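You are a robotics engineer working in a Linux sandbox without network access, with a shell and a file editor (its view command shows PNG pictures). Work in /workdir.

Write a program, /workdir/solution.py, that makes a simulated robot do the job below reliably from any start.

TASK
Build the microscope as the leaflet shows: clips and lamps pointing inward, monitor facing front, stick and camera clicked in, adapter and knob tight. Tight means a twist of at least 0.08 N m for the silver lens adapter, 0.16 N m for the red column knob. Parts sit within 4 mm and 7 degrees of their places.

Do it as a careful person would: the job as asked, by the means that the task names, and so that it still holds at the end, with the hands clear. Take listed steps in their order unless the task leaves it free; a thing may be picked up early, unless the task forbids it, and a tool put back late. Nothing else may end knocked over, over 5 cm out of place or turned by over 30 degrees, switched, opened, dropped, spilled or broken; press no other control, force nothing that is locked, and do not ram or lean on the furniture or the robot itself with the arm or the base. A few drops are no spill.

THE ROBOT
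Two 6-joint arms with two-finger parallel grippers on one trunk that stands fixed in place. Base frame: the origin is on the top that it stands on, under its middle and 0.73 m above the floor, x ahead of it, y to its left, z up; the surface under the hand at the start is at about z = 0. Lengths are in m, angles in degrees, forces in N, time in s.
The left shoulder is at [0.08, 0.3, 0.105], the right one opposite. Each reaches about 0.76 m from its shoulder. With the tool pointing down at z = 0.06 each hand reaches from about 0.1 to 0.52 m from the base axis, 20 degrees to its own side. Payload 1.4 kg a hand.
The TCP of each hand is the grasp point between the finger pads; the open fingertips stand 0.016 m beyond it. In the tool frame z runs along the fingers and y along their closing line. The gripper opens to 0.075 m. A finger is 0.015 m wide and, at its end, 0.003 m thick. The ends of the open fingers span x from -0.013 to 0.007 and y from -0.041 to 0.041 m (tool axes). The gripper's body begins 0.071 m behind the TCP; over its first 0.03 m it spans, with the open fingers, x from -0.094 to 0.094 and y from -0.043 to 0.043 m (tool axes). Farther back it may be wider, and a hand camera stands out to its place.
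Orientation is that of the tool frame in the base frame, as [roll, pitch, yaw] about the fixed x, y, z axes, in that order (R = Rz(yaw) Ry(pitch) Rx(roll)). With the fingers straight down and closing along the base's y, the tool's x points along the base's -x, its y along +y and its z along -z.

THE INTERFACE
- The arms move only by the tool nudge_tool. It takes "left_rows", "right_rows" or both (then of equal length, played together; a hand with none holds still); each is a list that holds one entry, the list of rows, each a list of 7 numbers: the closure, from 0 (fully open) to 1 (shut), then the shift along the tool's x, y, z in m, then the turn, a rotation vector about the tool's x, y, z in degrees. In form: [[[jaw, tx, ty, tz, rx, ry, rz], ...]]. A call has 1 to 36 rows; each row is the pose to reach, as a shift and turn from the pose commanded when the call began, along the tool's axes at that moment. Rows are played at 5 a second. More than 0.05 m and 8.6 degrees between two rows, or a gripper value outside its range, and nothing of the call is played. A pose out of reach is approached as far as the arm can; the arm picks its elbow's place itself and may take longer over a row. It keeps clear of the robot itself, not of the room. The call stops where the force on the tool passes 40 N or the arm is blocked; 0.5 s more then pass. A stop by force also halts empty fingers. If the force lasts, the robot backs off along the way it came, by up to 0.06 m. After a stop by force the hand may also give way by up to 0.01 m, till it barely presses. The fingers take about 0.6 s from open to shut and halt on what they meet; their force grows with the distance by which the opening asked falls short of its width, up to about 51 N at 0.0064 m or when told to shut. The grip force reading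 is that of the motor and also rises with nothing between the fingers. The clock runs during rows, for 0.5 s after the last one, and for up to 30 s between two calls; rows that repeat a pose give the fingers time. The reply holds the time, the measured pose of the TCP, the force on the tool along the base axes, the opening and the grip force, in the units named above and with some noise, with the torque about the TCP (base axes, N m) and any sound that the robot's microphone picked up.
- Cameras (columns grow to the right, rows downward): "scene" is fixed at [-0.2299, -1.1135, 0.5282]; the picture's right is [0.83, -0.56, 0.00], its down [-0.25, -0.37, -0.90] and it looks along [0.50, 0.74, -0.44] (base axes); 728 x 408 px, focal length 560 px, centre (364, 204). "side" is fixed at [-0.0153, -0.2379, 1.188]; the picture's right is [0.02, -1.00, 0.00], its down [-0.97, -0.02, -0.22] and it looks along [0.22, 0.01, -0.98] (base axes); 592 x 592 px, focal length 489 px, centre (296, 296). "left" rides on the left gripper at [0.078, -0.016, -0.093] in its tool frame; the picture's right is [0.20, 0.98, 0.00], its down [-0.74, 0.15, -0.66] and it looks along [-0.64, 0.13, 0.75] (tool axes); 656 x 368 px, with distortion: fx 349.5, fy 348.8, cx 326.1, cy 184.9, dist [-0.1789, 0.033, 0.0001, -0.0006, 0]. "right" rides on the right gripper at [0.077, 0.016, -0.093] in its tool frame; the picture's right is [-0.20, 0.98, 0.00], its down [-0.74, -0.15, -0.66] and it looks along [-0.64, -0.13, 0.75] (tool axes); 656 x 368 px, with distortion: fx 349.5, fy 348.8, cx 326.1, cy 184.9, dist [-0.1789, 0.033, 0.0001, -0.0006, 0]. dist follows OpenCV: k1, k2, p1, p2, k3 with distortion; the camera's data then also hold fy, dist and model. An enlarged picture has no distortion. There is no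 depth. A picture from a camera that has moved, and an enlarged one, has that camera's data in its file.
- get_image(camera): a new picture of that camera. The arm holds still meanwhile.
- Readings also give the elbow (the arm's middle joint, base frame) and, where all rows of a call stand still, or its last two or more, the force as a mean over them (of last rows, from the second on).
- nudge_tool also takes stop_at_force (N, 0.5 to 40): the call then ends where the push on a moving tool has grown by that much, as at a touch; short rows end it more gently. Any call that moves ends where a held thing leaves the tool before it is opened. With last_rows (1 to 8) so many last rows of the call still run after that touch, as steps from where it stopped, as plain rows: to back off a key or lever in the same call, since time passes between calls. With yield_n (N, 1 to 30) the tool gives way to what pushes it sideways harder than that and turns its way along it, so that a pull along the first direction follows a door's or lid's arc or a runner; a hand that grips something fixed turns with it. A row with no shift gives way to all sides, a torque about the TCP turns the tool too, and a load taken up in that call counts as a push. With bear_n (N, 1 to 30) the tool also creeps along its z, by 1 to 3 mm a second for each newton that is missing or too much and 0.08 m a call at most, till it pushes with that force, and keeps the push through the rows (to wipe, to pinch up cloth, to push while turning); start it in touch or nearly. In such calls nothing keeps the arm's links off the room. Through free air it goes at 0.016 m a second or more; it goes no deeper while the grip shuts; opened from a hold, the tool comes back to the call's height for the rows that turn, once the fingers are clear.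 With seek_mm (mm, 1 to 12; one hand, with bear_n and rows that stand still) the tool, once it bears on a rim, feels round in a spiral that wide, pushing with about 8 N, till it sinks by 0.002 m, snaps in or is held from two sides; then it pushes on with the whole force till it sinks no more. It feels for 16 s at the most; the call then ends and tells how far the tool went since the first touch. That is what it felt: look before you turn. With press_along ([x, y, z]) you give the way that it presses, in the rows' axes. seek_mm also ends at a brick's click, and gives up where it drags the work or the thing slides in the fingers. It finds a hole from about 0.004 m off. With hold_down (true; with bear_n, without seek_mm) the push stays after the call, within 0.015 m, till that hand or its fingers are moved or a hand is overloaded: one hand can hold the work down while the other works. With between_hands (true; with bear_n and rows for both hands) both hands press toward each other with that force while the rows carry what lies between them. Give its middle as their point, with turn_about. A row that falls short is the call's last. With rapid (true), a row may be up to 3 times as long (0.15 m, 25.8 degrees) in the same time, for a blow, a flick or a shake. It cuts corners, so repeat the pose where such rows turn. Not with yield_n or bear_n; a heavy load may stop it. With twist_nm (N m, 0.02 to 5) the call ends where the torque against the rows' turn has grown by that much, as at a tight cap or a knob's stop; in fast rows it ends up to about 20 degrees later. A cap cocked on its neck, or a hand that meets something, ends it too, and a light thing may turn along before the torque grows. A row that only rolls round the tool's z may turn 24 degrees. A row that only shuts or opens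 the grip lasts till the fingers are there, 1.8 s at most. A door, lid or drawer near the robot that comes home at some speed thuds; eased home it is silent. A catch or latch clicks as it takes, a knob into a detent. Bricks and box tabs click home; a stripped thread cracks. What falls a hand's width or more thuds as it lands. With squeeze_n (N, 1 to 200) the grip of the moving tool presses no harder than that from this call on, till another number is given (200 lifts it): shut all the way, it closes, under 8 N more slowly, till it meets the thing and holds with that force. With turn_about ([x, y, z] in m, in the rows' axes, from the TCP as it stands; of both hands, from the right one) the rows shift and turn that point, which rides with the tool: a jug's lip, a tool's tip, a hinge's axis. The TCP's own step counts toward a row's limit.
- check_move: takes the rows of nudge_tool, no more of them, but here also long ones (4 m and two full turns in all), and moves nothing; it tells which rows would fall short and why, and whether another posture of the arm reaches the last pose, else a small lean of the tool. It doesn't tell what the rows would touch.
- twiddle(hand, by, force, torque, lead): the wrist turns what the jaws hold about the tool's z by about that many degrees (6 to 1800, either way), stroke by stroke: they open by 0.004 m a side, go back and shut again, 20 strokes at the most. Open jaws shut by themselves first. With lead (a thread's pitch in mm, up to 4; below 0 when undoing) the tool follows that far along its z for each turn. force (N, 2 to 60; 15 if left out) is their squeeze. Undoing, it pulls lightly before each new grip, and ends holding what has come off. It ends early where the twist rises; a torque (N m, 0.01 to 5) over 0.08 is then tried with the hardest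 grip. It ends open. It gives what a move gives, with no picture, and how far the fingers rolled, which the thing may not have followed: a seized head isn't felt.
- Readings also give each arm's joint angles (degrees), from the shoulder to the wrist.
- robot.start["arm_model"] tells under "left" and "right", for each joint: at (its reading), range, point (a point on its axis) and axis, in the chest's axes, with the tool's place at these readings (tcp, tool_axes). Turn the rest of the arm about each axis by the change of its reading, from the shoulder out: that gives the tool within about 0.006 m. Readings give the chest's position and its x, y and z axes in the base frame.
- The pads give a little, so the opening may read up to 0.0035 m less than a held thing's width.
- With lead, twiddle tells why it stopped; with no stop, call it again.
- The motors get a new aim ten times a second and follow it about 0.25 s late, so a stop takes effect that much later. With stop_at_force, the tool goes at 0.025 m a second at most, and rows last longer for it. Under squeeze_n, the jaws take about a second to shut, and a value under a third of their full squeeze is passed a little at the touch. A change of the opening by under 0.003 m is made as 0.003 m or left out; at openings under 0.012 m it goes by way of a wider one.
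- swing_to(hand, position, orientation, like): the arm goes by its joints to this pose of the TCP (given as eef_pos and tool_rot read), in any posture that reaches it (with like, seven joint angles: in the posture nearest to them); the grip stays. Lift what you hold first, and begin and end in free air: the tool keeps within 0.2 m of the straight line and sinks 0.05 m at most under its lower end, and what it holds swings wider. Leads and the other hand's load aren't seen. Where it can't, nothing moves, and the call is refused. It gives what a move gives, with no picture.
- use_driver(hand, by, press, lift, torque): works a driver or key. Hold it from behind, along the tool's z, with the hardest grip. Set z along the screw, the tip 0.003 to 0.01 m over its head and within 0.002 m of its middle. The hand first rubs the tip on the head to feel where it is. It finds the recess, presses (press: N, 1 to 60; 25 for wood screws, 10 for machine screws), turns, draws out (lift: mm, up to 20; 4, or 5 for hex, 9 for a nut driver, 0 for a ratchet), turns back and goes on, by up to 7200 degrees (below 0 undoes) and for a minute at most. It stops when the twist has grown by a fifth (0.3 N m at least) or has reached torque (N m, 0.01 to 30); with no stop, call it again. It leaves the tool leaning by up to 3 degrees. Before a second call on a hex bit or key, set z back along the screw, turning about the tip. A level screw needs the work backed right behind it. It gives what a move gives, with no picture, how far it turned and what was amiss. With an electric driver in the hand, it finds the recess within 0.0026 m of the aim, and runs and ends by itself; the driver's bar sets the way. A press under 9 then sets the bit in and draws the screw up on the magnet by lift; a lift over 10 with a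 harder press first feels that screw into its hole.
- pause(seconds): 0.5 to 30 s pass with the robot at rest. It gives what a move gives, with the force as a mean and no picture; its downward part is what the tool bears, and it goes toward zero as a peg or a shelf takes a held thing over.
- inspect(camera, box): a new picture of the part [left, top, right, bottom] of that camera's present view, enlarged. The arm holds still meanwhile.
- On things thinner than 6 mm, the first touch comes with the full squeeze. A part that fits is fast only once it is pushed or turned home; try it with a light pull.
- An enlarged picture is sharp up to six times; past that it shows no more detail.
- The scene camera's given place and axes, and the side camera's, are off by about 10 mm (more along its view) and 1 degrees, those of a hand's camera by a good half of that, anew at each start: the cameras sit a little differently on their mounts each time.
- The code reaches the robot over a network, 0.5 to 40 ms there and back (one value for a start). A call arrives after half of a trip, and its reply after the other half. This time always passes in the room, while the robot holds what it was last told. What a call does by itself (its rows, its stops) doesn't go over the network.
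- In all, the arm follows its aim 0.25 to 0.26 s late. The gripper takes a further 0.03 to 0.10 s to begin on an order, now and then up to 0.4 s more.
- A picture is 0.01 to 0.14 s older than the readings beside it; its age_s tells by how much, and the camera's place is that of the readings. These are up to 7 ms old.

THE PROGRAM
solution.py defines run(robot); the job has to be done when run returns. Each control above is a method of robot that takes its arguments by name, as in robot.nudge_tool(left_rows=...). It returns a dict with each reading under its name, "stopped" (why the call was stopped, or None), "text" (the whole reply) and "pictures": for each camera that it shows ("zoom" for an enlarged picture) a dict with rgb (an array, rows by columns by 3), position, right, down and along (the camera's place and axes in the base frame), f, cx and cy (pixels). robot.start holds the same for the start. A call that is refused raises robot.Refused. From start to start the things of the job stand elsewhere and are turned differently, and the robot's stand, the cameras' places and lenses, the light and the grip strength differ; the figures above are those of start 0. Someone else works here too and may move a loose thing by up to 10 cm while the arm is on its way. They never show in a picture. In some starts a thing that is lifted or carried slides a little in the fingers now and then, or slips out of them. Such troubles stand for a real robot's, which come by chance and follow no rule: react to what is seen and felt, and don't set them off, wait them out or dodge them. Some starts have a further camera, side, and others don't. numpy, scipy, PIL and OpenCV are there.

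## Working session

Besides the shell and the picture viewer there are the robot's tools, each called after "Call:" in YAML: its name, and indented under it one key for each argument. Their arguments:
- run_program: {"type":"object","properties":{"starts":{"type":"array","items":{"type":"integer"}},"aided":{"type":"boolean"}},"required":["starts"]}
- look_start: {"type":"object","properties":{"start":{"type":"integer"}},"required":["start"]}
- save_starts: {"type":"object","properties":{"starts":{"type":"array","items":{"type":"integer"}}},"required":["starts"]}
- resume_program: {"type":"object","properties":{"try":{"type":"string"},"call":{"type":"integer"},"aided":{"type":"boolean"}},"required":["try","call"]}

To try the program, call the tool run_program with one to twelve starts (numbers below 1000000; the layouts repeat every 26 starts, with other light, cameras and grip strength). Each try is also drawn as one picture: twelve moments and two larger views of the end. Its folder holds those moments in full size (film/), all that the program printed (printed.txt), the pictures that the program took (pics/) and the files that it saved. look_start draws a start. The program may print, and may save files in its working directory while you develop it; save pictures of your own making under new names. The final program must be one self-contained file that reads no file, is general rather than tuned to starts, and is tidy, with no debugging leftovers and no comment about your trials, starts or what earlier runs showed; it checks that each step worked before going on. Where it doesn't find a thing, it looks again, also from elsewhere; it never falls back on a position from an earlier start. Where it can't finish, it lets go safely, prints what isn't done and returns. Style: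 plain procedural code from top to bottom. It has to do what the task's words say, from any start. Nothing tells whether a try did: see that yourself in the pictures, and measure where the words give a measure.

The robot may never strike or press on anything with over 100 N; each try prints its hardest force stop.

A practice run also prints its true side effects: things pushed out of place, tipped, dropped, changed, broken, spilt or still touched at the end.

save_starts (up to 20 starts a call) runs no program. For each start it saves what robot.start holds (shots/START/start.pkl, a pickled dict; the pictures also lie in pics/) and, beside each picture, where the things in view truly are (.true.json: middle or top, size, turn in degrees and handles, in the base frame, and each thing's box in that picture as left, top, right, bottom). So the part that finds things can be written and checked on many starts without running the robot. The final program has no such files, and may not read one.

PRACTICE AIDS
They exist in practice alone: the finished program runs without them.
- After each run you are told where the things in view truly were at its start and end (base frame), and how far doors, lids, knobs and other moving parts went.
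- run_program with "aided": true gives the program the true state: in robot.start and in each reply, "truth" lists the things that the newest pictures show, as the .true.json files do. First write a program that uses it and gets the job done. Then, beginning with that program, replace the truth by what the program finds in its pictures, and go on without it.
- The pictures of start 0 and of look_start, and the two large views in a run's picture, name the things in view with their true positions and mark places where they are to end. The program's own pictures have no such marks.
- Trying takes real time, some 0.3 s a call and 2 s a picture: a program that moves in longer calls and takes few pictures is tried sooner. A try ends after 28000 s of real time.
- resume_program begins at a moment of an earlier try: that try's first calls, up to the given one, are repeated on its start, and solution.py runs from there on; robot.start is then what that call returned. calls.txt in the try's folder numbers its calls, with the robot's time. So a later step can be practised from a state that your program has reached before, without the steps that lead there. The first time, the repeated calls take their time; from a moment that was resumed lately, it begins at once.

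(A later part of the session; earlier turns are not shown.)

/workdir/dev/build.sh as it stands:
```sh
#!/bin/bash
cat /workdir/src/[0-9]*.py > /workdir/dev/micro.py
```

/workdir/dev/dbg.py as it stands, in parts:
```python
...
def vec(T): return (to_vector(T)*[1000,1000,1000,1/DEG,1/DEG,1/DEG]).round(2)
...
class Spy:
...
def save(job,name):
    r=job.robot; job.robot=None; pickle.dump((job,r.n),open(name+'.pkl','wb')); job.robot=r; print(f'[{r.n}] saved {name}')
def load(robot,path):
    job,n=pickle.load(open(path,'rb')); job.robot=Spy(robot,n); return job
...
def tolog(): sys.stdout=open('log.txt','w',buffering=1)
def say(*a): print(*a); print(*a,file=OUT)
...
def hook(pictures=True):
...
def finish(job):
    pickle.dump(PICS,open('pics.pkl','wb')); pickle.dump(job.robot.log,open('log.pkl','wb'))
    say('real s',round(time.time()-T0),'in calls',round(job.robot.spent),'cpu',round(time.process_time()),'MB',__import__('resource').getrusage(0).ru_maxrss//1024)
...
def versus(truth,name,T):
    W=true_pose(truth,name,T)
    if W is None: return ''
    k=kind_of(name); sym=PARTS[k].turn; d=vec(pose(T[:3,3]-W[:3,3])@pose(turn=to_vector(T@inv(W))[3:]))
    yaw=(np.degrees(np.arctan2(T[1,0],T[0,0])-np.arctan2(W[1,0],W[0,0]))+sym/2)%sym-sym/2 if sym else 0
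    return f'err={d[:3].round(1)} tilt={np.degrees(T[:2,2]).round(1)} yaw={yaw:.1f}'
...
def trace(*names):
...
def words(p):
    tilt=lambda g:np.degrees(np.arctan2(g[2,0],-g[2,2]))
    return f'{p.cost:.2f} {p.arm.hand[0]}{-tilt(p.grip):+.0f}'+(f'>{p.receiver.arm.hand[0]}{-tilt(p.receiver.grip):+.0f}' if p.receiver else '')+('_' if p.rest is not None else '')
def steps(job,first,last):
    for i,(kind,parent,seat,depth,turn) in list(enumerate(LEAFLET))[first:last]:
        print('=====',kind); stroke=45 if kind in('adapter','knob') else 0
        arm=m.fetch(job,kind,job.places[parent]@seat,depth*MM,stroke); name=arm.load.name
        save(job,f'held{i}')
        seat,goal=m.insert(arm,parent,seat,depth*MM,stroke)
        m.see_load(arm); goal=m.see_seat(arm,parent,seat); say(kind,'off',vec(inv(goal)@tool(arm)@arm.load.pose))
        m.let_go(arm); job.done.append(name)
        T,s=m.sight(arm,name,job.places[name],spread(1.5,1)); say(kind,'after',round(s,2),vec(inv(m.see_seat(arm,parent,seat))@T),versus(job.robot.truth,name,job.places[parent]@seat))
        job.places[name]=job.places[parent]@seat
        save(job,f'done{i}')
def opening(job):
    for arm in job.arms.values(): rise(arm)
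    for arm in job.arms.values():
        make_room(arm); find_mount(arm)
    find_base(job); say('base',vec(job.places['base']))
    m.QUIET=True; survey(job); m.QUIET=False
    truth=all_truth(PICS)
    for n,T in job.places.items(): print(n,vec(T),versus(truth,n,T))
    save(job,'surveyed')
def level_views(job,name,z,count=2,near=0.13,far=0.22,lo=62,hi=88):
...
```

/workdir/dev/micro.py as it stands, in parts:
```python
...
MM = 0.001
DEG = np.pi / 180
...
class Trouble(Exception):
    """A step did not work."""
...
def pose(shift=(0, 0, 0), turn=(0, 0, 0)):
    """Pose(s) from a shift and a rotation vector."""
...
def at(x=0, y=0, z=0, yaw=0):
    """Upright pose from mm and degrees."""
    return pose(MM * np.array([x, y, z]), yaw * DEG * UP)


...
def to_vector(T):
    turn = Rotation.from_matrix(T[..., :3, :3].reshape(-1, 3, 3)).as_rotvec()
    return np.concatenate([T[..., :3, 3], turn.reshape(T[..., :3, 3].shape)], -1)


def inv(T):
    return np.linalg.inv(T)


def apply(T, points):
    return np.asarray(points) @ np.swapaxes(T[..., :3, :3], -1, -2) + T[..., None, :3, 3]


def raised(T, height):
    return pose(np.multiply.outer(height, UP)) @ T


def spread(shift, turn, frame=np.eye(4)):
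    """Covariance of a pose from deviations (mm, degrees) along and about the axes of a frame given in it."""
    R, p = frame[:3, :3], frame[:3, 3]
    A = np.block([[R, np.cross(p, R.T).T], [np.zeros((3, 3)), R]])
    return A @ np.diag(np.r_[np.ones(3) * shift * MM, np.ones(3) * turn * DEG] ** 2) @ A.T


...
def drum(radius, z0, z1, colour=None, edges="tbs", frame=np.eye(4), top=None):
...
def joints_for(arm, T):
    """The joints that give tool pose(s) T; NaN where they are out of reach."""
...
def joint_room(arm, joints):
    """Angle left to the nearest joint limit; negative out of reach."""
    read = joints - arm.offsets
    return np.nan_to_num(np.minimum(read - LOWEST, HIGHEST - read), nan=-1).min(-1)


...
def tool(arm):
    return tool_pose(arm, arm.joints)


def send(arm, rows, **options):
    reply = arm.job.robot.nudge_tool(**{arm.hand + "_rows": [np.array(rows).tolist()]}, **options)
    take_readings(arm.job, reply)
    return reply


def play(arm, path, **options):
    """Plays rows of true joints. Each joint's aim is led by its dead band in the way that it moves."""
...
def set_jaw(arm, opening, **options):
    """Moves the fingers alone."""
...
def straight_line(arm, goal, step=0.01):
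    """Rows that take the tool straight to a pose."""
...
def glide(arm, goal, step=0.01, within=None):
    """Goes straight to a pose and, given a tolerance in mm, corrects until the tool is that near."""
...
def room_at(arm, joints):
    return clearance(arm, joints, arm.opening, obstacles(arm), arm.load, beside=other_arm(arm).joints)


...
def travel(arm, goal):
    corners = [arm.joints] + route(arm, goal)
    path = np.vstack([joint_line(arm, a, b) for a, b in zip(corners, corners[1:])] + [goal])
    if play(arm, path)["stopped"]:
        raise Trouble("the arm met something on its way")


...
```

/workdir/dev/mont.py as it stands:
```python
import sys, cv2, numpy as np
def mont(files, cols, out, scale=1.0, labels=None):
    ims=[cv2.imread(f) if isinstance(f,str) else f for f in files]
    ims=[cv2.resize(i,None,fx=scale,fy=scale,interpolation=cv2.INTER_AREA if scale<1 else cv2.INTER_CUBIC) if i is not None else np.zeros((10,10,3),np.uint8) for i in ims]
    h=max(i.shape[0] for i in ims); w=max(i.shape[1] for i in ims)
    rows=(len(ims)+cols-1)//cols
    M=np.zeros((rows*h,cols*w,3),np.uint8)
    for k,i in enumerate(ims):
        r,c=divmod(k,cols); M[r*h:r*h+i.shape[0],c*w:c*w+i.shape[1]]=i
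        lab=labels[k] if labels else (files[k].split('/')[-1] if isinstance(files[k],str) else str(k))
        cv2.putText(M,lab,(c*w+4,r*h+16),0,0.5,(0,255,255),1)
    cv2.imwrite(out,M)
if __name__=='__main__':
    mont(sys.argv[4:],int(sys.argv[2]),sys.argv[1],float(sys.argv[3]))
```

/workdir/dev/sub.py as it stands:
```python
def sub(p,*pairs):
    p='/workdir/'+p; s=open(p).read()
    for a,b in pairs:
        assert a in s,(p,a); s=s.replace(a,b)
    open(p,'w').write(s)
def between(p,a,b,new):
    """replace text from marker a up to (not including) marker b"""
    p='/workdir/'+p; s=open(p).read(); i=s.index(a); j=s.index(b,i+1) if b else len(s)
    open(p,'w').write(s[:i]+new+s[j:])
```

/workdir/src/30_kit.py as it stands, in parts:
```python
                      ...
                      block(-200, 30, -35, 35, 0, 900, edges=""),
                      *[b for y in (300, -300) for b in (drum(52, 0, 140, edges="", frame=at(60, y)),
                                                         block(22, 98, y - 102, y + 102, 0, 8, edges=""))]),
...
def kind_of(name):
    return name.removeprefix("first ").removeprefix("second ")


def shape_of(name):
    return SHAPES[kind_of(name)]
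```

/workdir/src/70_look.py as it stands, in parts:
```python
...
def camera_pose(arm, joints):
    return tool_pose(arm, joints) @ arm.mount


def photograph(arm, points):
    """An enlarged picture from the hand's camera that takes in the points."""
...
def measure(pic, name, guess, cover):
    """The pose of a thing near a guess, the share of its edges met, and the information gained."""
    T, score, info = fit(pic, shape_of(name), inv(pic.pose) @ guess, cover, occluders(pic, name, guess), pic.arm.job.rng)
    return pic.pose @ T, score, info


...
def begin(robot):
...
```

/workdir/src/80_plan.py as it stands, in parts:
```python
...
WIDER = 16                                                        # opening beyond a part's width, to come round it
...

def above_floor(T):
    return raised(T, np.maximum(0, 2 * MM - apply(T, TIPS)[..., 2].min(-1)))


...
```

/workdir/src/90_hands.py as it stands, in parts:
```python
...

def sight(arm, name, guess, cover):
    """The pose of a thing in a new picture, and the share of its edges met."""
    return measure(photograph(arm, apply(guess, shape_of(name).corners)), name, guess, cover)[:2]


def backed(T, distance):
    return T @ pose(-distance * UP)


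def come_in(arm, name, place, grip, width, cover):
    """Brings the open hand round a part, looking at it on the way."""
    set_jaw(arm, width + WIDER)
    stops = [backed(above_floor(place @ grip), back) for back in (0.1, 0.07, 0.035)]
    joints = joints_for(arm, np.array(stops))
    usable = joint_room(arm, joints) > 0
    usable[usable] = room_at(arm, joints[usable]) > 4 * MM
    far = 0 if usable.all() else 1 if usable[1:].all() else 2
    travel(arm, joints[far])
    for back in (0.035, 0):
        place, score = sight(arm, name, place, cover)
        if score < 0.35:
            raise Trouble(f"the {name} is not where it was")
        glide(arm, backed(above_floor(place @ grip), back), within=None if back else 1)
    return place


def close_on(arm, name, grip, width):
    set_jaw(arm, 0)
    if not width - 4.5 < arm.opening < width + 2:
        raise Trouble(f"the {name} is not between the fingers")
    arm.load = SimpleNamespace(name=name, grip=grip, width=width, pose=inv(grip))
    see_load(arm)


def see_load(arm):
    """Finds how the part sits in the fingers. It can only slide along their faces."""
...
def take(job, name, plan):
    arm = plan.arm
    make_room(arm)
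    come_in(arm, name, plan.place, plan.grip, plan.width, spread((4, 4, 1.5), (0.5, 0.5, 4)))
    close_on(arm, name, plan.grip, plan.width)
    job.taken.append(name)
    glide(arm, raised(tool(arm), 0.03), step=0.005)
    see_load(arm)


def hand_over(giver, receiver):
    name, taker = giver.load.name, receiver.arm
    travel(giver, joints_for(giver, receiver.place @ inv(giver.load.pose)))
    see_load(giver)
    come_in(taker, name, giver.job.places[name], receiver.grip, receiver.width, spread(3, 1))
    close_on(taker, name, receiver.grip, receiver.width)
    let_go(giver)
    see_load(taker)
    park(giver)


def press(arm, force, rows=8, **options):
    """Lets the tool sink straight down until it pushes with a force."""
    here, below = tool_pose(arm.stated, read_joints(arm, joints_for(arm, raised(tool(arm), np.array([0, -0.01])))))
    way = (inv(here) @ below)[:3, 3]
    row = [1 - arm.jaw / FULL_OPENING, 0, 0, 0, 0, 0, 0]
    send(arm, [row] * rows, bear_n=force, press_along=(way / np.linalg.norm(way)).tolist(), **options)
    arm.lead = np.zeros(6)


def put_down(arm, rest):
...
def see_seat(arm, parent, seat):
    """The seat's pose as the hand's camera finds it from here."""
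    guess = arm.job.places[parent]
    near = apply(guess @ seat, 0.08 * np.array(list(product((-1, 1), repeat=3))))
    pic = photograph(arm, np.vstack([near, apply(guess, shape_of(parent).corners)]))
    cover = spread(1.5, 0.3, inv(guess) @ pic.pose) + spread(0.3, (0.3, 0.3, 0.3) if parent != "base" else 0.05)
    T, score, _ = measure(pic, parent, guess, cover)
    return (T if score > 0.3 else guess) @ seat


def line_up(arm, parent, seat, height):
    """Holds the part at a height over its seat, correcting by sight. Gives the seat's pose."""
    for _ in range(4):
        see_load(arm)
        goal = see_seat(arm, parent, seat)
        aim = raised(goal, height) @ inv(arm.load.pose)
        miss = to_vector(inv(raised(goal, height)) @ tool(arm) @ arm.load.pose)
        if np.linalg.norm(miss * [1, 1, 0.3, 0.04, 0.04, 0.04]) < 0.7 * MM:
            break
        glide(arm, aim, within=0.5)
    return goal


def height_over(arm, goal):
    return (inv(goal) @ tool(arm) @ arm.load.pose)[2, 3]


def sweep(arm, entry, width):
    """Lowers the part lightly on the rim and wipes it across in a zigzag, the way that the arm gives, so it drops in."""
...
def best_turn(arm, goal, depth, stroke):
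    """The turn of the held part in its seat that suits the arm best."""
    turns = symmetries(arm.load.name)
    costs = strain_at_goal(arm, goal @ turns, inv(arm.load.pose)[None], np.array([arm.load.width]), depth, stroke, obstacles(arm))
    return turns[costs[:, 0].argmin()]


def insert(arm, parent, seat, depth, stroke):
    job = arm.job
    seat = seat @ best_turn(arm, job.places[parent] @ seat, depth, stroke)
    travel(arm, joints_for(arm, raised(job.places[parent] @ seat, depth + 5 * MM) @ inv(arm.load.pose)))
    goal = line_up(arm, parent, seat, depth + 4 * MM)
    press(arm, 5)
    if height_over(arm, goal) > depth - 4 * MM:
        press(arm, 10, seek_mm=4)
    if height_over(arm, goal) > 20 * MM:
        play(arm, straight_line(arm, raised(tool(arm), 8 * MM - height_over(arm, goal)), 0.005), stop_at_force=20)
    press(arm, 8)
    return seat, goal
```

```bash
cd /workdir; python3 - <<'E'
import sys,pickle; sys.path.insert(0,'dev')
from sub import *
log=pickle.load(open('runs/016_start0/log.pkl','rb'))
r=[r for n,k,kw,r in log if n==296][0]; print({k:v for k,v in r.items() if k not in('text','truth') and not k.startswith(('left','right','chest'))}, [k for k in r if k.startswith('right')])
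sub('src/30_kit.py',("drum(52, 0, 140,","drum(74, 0, 145,"))
between('src/90_hands.py','def sight(','def backed(','''def doubt(arm, guess, shift, turn):
    """Covariance of a pose from its own deviations and from those of the camera that looks at it."""
    return spread(shift, turn) + spread(1.5, 0.35, inv(guess) @ camera_pose(arm, arm.joints))


def sight(arm, name, guess, cover):
    """The pose of a thing in a new picture, and the share of its edges met."""
    return measure(photograph(arm, apply(guess, shape_of(name).corners)), name, guess, cover)[:2]


''')
between('src/90_hands.py','def come_in(','def close_on(','''def come_in(arm, name, place, grip, width, shift, turn):
    """Brings the open hand round a part, looking at it on the way."""
    def aim(back):
        return backed(above_floor(place @ grip, apply(place, shape_of(name).corners)[:, 2].min()), back)

    set_jaw(arm, width + WIDER)
    joints = joints_for(arm, np.array([aim(back) for back in (0.1, 0.07, 0.035)]))
    usable = joint_room(arm, joints) > 0
    usable[usable] = room_at(arm, joints[usable]) > 4 * MM
    travel(arm, joints[0 if usable.all() else 1 if usable[1:].all() else 2])
    for back in (0.035, 0):
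        place, score = sight(arm, name, place, doubt(arm, place, shift, turn))
        if score < 0.3:
            raise Trouble(f"the {name} is not where it was")
        glide(arm, aim(back), within=None if back else 1.2)


''')
sub('src/80_plan.py',("""def above_floor(T):
    return raised(T, np.maximum(0, 2 * MM - apply""","""def above_floor(T, floor=0):
    return raised(T, np.maximum(0, floor + 2 * MM - apply"""))
sub('src/90_hands.py',("spread((4, 4, 1.5), (0.5, 0.5, 4)))","(3, 3, 1), (0.3, 0.3, 3))"),("receiver.width, spread(3, 1))","receiver.width, 2.5, 1)"),
("""    send(arm, [row] * rows, bear_n=force, press_along=(way / np.linalg.norm(way)).tolist(), **options)
    arm.lead = np.zeros(6)
""","""    arm.lead = np.zeros(6)
    return send(arm, [row] * rows, bear_n=force, press_along=(way / np.linalg.norm(way)).tolist())
"""),("rows=8, **options","rows=10"),
("""    cover = spread(1.5, 0.3, inv(guess) @ pic.pose) + spread(0.3, (0.3, 0.3, 0.3) if parent != "base" else 0.05)
    T, score, _ = measure(pic, parent, guess, cover)""","""    T, score, _ = measure(pic, parent, guess, doubt(arm, guess, 0.5, 0.1 if parent == "base" else 0.7))"""),
("""        if np.linalg.norm(miss * [1, 1, 0.3, 0.04, 0.04, 0.04]) < 0.7 * MM:
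            break
        glide(arm, aim, within=0.5)""","""        if np.linalg.norm(miss * [1, 1, 0.5, 0.06, 0.06, 0.06]) < 2.5 * MM:
            break
        glide(arm, aim, within=1.2)"""))
between('src/90_hands.py','def insert(',None,'''def move_to_height(arm, goal, height, **options):
    """Moves the part straight up or down to a height over its seat."""
    return play(arm, straight_line(arm, raised(tool(arm), height - height_over(arm, goal)), 0.004), **options)


def engage(arm, parent, seat, depth, sunk):
    """Gets the part's end into its seat. Gives the seat's pose."""
    for yaw in (0, 0, 1, -1, 0, 2, -2, 0):
        goal = line_up(arm, parent, seat, depth + 3 * MM)
        sweep(arm, raised(goal, depth) @ at(yaw=0.6 * yaw), (2.2 + 0.4 * abs(yaw)) * MM)
        move_to_height(arm, goal, depth - sunk - 2.5 * MM)
        if height_over(arm, goal) < depth - sunk:
            return goal
        move_to_height(arm, goal, depth + 5 * MM)
    raise Trouble(f"the {arm.load.name} does not go in")


def insert(arm, parent, seat, depth, stroke):
    job = arm.job
    seat = seat @ best_turn(arm, job.places[parent] @ seat, depth, stroke)
    travel(arm, joints_for(arm, raised(job.places[parent] @ seat, depth + 5 * MM) @ inv(arm.load.pose)))
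    goal = engage(arm, parent, seat, depth, 3 * MM)
    move_to_height(arm, goal, -2 * MM, **({"stop_at_force": 20} if depth > 0.03 else {}))
    if kind_of(arm.load.name) in ("stick", "camera"):
        for force in (12, 17, 22, 28):
            if "snap" in press(arm, force)["text"]:
                break
        else:
            raise Trouble(f"the {arm.load.name} does not click in")
    return seat, goal
''')
sub('dev/dbg.py',("""        m.see_load(arm); goal=m.see_seat(arm,parent,seat); say(kind,'off',vec(inv(goal)@tool(arm)@arm.load.pose))
""","""        print(kind,'off',vec(inv(goal)@tool(arm)@arm.load.pose))
"""),("""say(kind,'after',round(s,2),vec(inv(m.see_seat(arm,parent,seat))@T),versus(job.robot.truth,name,job.places[parent]@seat))""",
"""say(job.robot.n,kind,'after',round(s,2),vec(inv(m.see_seat(arm,parent,seat))@T).round(1),versus(job.robot.truth,name,job.places[parent]@seat))"""),
("""        job.places[name]=job.places[parent]@seat
        save(job,f'done{i}')""","""        job.places[name]=job.places[parent]@seat
        save(job,f'done{i}')
def rel(arm,goal): return vec(pose(-goal[:3,3])@tool(arm)@arm.load.pose@inv(pose(turn=to_vector(goal)[3:]))).round(1)
def trace_in():
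    s0,h0=m.sweep,m.move_to_height
    def sw(arm,entry,w): s0(arm,entry,w); print(f'   [{arm.job.robot.n}] swept',rel(arm,entry),arm.job.robot.last[arm.hand+'_contact_force'],'q',(arm.joints/DEG).round(0))
    def mh(arm,goal,h,**k): r=h0(arm,goal,h,**k); print(f'   [{arm.job.robot.n}] to {h/MM:.1f}',rel(arm,goal),arm.job.robot.last[arm.hand+'_contact_force']); return r
    m.sweep,m.move_to_height=sw,mh
    p0=m.take
    def tk(job,name,plan): print('   plan',name,words(plan)); return p0(job,name,plan)
    m.take=tk; trace('press','close_on')"""))
E
cd dev; sh build.sh; python3 p1.py 0 3 &  cd /workdir/dev; python3 p1.py 20 1; wait
cat > /workdir/solution.py <<'E'
import sys; sys.path.insert(0,'/workdir/dev')
from dbg import *
def run(robot):
    hook(); tolog(); job=begin(Spy(robot))
    try:
        opening(job); trace_in()
        steps(job,0,9)
    except Exception: traceback.print_exc(file=OUT)
    finish(job)
E
```

```text
{'stopped': None, 'time_s': 685.3, 'heard': 'snap'} ['right_eef_pos', 'right_tool_rot', 'right_contact_force', 'right_mean force', 'right_wrist_torque', 'right_opening', 'right_gripper_force', 'right_joint angles', 'right_elbow', "right joints allow a turn about the tool's z of"]
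20 pla 0.0 l+6|cli 0.0 r+36|cli 0.1 l+18|sti 0.1 l+48|lam 0.0 l+12|lam inf l+102|lon 0.1 l+60|foc 0.1 r+42|len 0.0 r+18|ada 0.0 r+24|cam 0.0 r+24|sho 0.1 l+42|bra 0.3 r-30|kno 0.0 r+30|mon 0.7 r+54_l+66| 9
 1 pla 0.0 l+0|cli 0.0 l+0|cli 0.0 l+18|sti 0.1 l+48|lam 0.0 l+12|lam 0.4 l-24|lon 0.1 l+60|foc 0.2 l+36|len 0.0 l+24|ada 0.0 l+30|cam 0.0 l+30|sho 0.3 l+24|bra 0.4 r+42|kno 0.0 l+30|mon 0.1 r+48| 3
 0 pla 0.0 r+0|cli 0.0 r+0|cli 0.1 r+12|sti 0.1 r+48|lam 0.0 r+6|lam 0.2 r+0|lon 0.8 r+54|foc 0.1 r+42|len 0.0 r+24|ada 0.0 r+30|cam 0.0 r+30|sho 0.3 r+24|bra 0.6 r+18>l+84|kno 0.0 r+30|mon 1.1 r+66_r+0>l+90| 25
 3 pla 0.0 r+0|cli 0.0 r+0|cli 0.0 r+12|sti 0.1 r+48|lam 0.0 r+6|lam 0.1 r+0|lon 0.7 r+54|foc 0.1 r+42|len 0.0 r+24|ada 0.0 r+30|cam 0.0 r+30|sho 0.3 r+24|bra 0.6 r+12>l+102|kno 0.0 r+30|mon 1.1 r+42_r+6>l+90| 25
```

```bash
cd /workdir; python3 - <<'E'
import sys,pickle; sys.path.insert(0,'dev')
from sub import *
sub('src/90_hands.py',('if "snap" in press(arm, force)["text"]:','if press(arm, force).get("heard"):'))
E
cd dev; sh build.sh
```

```text
(no output)
```

Call:
run_program:
  starts: [0,1,3]
  aided: true

```text
start 0: the program ran to its end; ended at 706 s after 403 calls; force stops 0; side effects: none; picture: runs/017_start0/film.png
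truly, at the start (base frame, m): blue stage plate middle [0.241, -0.112, 0.005], turned -90.0 degrees; stage clip middle [0.267, -0.005, 0.007], turned -101.0 degrees; spot lamp middle [0.328, -0.021, 0.051], turned -1.0 degrees; stage clip middle [0.163, -0.121, 0.007], turned -60.0 degrees; spot lamp middle [0.327, -0.081, 0.051], turned -1.0 degrees; long column sleeve middle [0.4, -0.169, 0.039], turned -115.0 degrees; short column sleeve middle [0.404, -0.058, 0.023], turned -120.0 degrees; focus arm middle [0.263, -0.52, 0.014], turned -96.0 degrees; zoom lens middle [0.191, -0.606, 0.046], turned -68.0 degrees; grey monitor bracket middle [0.483, -0.525, 0.011], turned -105.0 degrees; small monitor middle [0.437, -0.751, 0.045], turned -110.0 degrees; red memory stick middle [0.315, -0.139, 0.031], turned -91.0 degrees; silver lens adapter middle [0.248, -0.691, 0.012], turned -97.0 degrees; blue camera middle [0.295, -0.603, 0.021], turned -63.0 degrees; red column knob middle [0.381, -0.621, 0.009], turned -113.0 degrees; white dock middle [0.36, 0.295, 0.026], turned -90.0 degrees
truly, at the end (base frame, m): blue stage plate middle [0.24, -0.32, 0.025], turned 90.0 degrees; stage clip middle [0.24, -0.354, 0.037], turned 90.0 degrees; spot lamp middle [0.24, -0.389, 0.053], turned 91.0 degrees; stage clip middle [0.24, -0.286, 0.037], turned -90.0 degrees; spot lamp middle [0.24, -0.25, 0.053], turned -90.0 degrees; long column sleeve middle [0.333, -0.32, 0.059], turned -89.0 degrees; short column sleeve middle [0.404, -0.058, 0.023], turned -120.0 degrees; focus arm middle [0.284, -0.32, 0.111], turned -90.0 degrees; zoom lens middle [0.24, -0.319, 0.112], turned -8.0 degrees; grey monitor bracket middle [0.483, -0.525, 0.011], turned -105.0 degrees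; small monitor middle [0.437, -0.751, 0.045], turned -110.0 degrees; red memory stick middle [0.317, -0.258, 0.033], turned -90.0 degrees; silver lens adapter middle [0.248, -0.691, 0.012], turned -97.0 degrees; blue camera middle [0.295, -0.603, 0.021], turned -63.0 degrees; red column knob middle [0.381, -0.621, 0.009], turned -113.0 degrees; microscope base middle [0.265, -0.32, 0.101], turned -90.0 degrees
base [ 265.43 -319.88    0.      0.      0.      0.02]
150 plate after 0.83 [-0.2  0.  -0.4 -0.2 -0.2  0.2] err=[ 0.4  0.1 -0. ] tilt=[0. 0.] yaw=0.0
175 clip after 0.67 [ 0.2  0.5  0.6  0.2  0.4 -0.3] err=[ 0.4 -0.3 -0. ] tilt=[0. 0.] yaw=0.0
206 clip after 0.83 [-1.  -0.1 -0.4 -0.3  0.2 -0.1] err=[ 0.4  0.5 -0. ] tilt=[0. 0.] yaw=0.0
234 stick after 0.63 [ 1.4 -0.5 -1.6 -0.1  0.4  0.1] err=[-0.6  0.1 -0. ] tilt=[0. 0.] yaw=0.0
260 lamp after 0.64 [ 0.7  0.  -1.2  0.1 -0.1 -0.4] err=[ 0.4 -0.4 -0. ] tilt=[0. 0.] yaw=0.0
282 lamp after 0.74 [ 1.2  0.1 -1.2  0.2 -0.2  0.7] err=[ 0.3 -0.4 -0. ] tilt=[0. 0.] yaw=-1.0
332 long sleeve after 0.88 [ 0.1 -0.5  0.9 -0.1 -0.2 -1.2] err=[ 1.   0.2 -0. ] tilt=[0. 0.] yaw=-1.0
372 focus arm after 0.5 [-1.  -0.2  1.  -0.1 -1.  -0.2] err=[0.3 0.2 1. ] tilt=[0. 0.] yaw=0.0
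402 lens after 0.39 [-0.2 -2.2 -1.4 -1.2  0.4 -0. ] err=[ 1.  -0.9  3.5] tilt=[0. 0.] yaw=0.0
real s 787 in calls 721 cpu 67 MB 679

start 1: the program ran to its end; ended at 379 s after 162 calls; force stops 0; side effects: none; picture: runs/017_start1/film.png
truly, at the start (base frame, m): blue stage plate middle [0.196, 0.399, 0.005], turned -76.0 degrees; stage clip middle [0.095, 0.445, 0.007], turned -80.0 degrees; spot lamp middle [0.302, 0.516, 0.051], turned 13.0 degrees; stage clip middle [0.144, 0.508, 0.007], turned -120.0 degrees; spot lamp middle [0.316, 0.458, 0.051], turned 14.0 degrees; long column sleeve middle [0.414, 0.306, 0.039], turned -112.0 degrees; short column sleeve middle [0.405, 0.449, 0.023], turned -61.0 degrees; focus arm middle [0.199, -0.021, 0.014], turned -91.0 degrees; zoom lens middle [0.189, -0.095, 0.046], turned -69.0 degrees; grey monitor bracket middle [0.375, -0.023, 0.011], turned -77.0 degrees; small monitor middle [0.498, -0.21, 0.045], turned -100.0 degrees; red memory stick middle [0.319, 0.399, 0.031], turned -76.0 degrees; silver lens adapter middle [0.292, -0.229, 0.012], turned -86.0 degrees; blue camera middle [0.282, -0.113, 0.021], turned -89.0 degrees; red column knob middle [0.206, -0.177, 0.009], turned -111.0 degrees; black divider middle [0.219, 0.652, 0.036], turned 0.0 degrees
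truly, at the end (base frame, m): blue stage plate middle [0.196, 0.399, 0.005], turned -76.0 degrees; stage clip middle [0.095, 0.445, 0.007], turned -80.0 degrees; spot lamp middle [0.302, 0.516, 0.051], turned 13.0 degrees; stage clip middle [0.144, 0.508, 0.007], turned -120.0 degrees; spot lamp middle [0.316, 0.458, 0.051], turned 14.0 degrees; long column sleeve middle [0.414, 0.306, 0.039], turned -112.0 degrees; short column sleeve middle [0.405, 0.449, 0.023], turned -61.0 degrees; focus arm middle [0.199, -0.021, 0.014], turned -91.0 degrees; zoom lens middle [0.189, -0.095, 0.046], turned -69.0 degrees; grey monitor bracket middle [0.375, -0.023, 0.011], turned -77.0 degrees; small monitor middle [0.498, -0.21, 0.045], turned -100.0 degrees; red memory stick middle [0.319, 0.399, 0.031], turned -76.0 degrees; silver lens adapter middle [0.292, -0.229, 0.012], turned -86.0 degrees; blue camera middle [0.282, -0.113, 0.021], turned -89.0 degrees; red column knob middle [0.206, -0.177, 0.009], turned -111.0 degrees; wooden lamp holder middle [0.305, 0.455, 0.009], turned -76.0 degrees
base [264.65 179.59   0.     0.     0.    -0.08]
Traceback (most recent call last):
  File "solution.py", line 6, in run
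    opening(job); trace_in()
    ~~~~~~~^^^^^
  File "/workdir/dev/dbg.py", line 129, in opening
    m.QUIET=True; survey(job); m.QUIET=False
                  ~~~~~~^^^^^
  File "/workdir/dev/micro.py", line 1073, in survey
    pics += views_of(job, apply(base, [(x + shift, y + shift, 0)])[0], 0.135, 2)
            ~~~~~~~~^^^^^^^^^^^^^^^^^^^^^^^^^^^^^^^^^^^^^^^^^^^^^^^^^^^^^^^^^^^^
  File "/workdir/dev/micro.py", line 876, in views_of
    make_room(arm)
    ~~~~~~~~~^^^^^
  File "/workdir/dev/micro.py", line 869, in make_room
    park(other_arm(arm))
    ~~~~^^^^^^^^^^^^^^^^
  File "/workdir/dev/micro.py", line 865, in park
    travel(arm, PARKED[arm.hand])
    ~~~~~~^^^^^^^^^^^^^^^^^^^^^^^
  File "/workdir/dev/micro.py", line 590, in travel
    if play(arm, path)["stopped"]:
       ~~~~^^^^^^^^^^^
  File "/workdir/dev/micro.py", line 495, in play
    reply = send(arm, rows, **options)
  File "/workdir/dev/micro.py", line 481, in send
    reply = arm.job.robot.nudge_tool(**{arm.hand + "_rows": [np.array(rows).tolist()]}, **options)
  File "/workdir/dev/dbg.py", line 24, in g
    t=time.time(); r=f(**kw); s.spent+=time.time()-t; s.n+=1; s.last=r if k not in('inspect','get_image','check_move') else s.last
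                     ~^^^^^^
Refused: row 1 steps farther than a row can; nothing moved
real s 339 in calls 288 cpu 50 MB 822

start 3: the program ran to its end; ended at 501 s after 270 calls; force stops 0; side effects: ms stick is still touched; picture: runs/017_start3/film.png
truly, at the start (base frame, m): blue stage plate middle [0.163, -0.124, 0.005], turned -101.0 degrees; stage clip middle [0.233, -0.123, 0.007], turned -100.0 degrees; spot lamp middle [0.303, -0.034, 0.051], turned 15.0 degrees; stage clip middle [0.174, -0.027, 0.007], turned -89.0 degrees; spot lamp middle [0.319, -0.092, 0.051], turned 15.0 degrees; long column sleeve middle [0.408, -0.277, 0.039], turned -99.0 degrees; short column sleeve middle [0.413, -0.061, 0.023], turned -95.0 degrees; focus arm middle [0.26, -0.49, 0.014], turned -89.0 degrees; zoom lens middle [0.144, -0.607, 0.046], turned -117.0 degrees; grey monitor bracket middle [0.472, -0.533, 0.011], turned -112.0 degrees; small monitor middle [0.484, -0.701, 0.045], turned -61.0 degrees; red memory stick middle [0.324, -0.151, 0.031], turned -75.0 degrees; silver lens adapter middle [0.181, -0.714, 0.012], turned -66.0 degrees; blue camera middle [0.283, -0.584, 0.021], turned -79.0 degrees; red column knob middle [0.212, -0.586, 0.009], turned -95.0 degrees; white dock middle [0.36, 0.295, 0.026], turned -90.0 degrees
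truly, at the end (base frame, m): blue stage plate middle [0.24, -0.32, 0.025], turned 90.0 degrees; stage clip middle [0.24, -0.354, 0.037], turned 90.0 degrees; spot lamp middle [0.303, -0.036, 0.051], turned 13.0 degrees; stage clip middle [0.24, -0.286, 0.037], turned -89.0 degrees; spot lamp middle [0.318, -0.094, 0.051], turned 13.0 degrees; long column sleeve middle [0.408, -0.277, 0.039], turned -99.0 degrees; short column sleeve middle [0.413, -0.061, 0.023], turned -95.0 degrees; focus arm middle [0.26, -0.49, 0.014], turned -89.0 degrees; zoom lens middle [0.144, -0.607, 0.046], turned -117.0 degrees; grey monitor bracket middle [0.472, -0.533, 0.011], turned -112.0 degrees; small monitor middle [0.484, -0.701, 0.045], turned -61.0 degrees; red memory stick middle [0.32, -0.258, 0.049], turned -90.0 degrees; silver lens adapter middle [0.181, -0.714, 0.012], turned -66.0 degrees; blue camera middle [0.283, -0.584, 0.021], turned -79.0 degrees; red column knob middle [0.212, -0.586, 0.009], turned -95.0 degrees; microscope base middle [0.265, -0.32, 0.101], turned -90.0 degrees
base [ 265.44 -321.11    0.      0.      0.      0.06]
129 plate after 0.79 [-0.2 -0.1 -0.3 -0.1 -0.1  0.4] err=[ 0.4 -1.1 -0. ] tilt=[0. 0.] yaw=0.1
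155 clip after 0.61 [-0.4 -0.3 -0.7  0.  -0.4  0.9] err=[ 0.6 -1.5 -0. ] tilt=[0. 0.] yaw=-0.9
198 clip after 0.8 [-0.6 -0.1 -0.  -0.1  0.1  0. ] err=[ 0.5 -0.7 -0. ] tilt=[0. 0.] yaw=0.1
Traceback (most recent call last):
  File "solution.py", line 7, in run
    steps(job,0,9)
    ~~~~~^^^^^^^^^
  File "/workdir/dev/dbg.py", line 109, in steps
    seat,goal=m.insert(arm,parent,seat,depth*MM,stroke)
              ~~~~~~~~^^^^^^^^^^^^^^^^^^^^^^^^^^^^^^^^^
  File "/workdir/dev/micro.py", line 1427, in insert
    goal = engage(arm, parent, seat, depth, 3 * MM)
  File "/workdir/dev/micro.py", line 1420, in engage
    raise Trouble(f"the {arm.load.name} does not go in")
micro.Trouble: the stick does not go in
real s 554 in calls 501 cpu 53 MB 674
```

```bash
cd /workdir; wc -l src/*.py dev/dbg.py; cat solution.py; ls runs | tail -20
```

```text
   75 src/10_head.py
   90 src/20_shapes.py
  137 src/30_kit.py
  157 src/40_arm.py
  148 src/50_move.py
  166 src/60_sight.py
  337 src/70_look.py
  143 src/80_plan.py
  182 src/90_hands.py
   25 src/95_build.py
  145 dev/dbg.py
 1605 total
import sys; sys.path.insert(0,'/workdir/dev')
from dbg import *
def run(robot):
    hook(); tolog(); job=begin(Spy(robot))
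    try:
        opening(job); trace_in()
        steps(job,0,9)
    except Exception: traceback.print_exc(file=OUT)
    finish(job)
007_start2
007_start20
007_start21
008_start18
008_start21
009_start15
010_start15
010_start3
011_start0
011_start18
012_start0
012_start20
013_start0
014_start0
014_start3
015_start0
016_start0
017_start0
017_start1
017_start3
```

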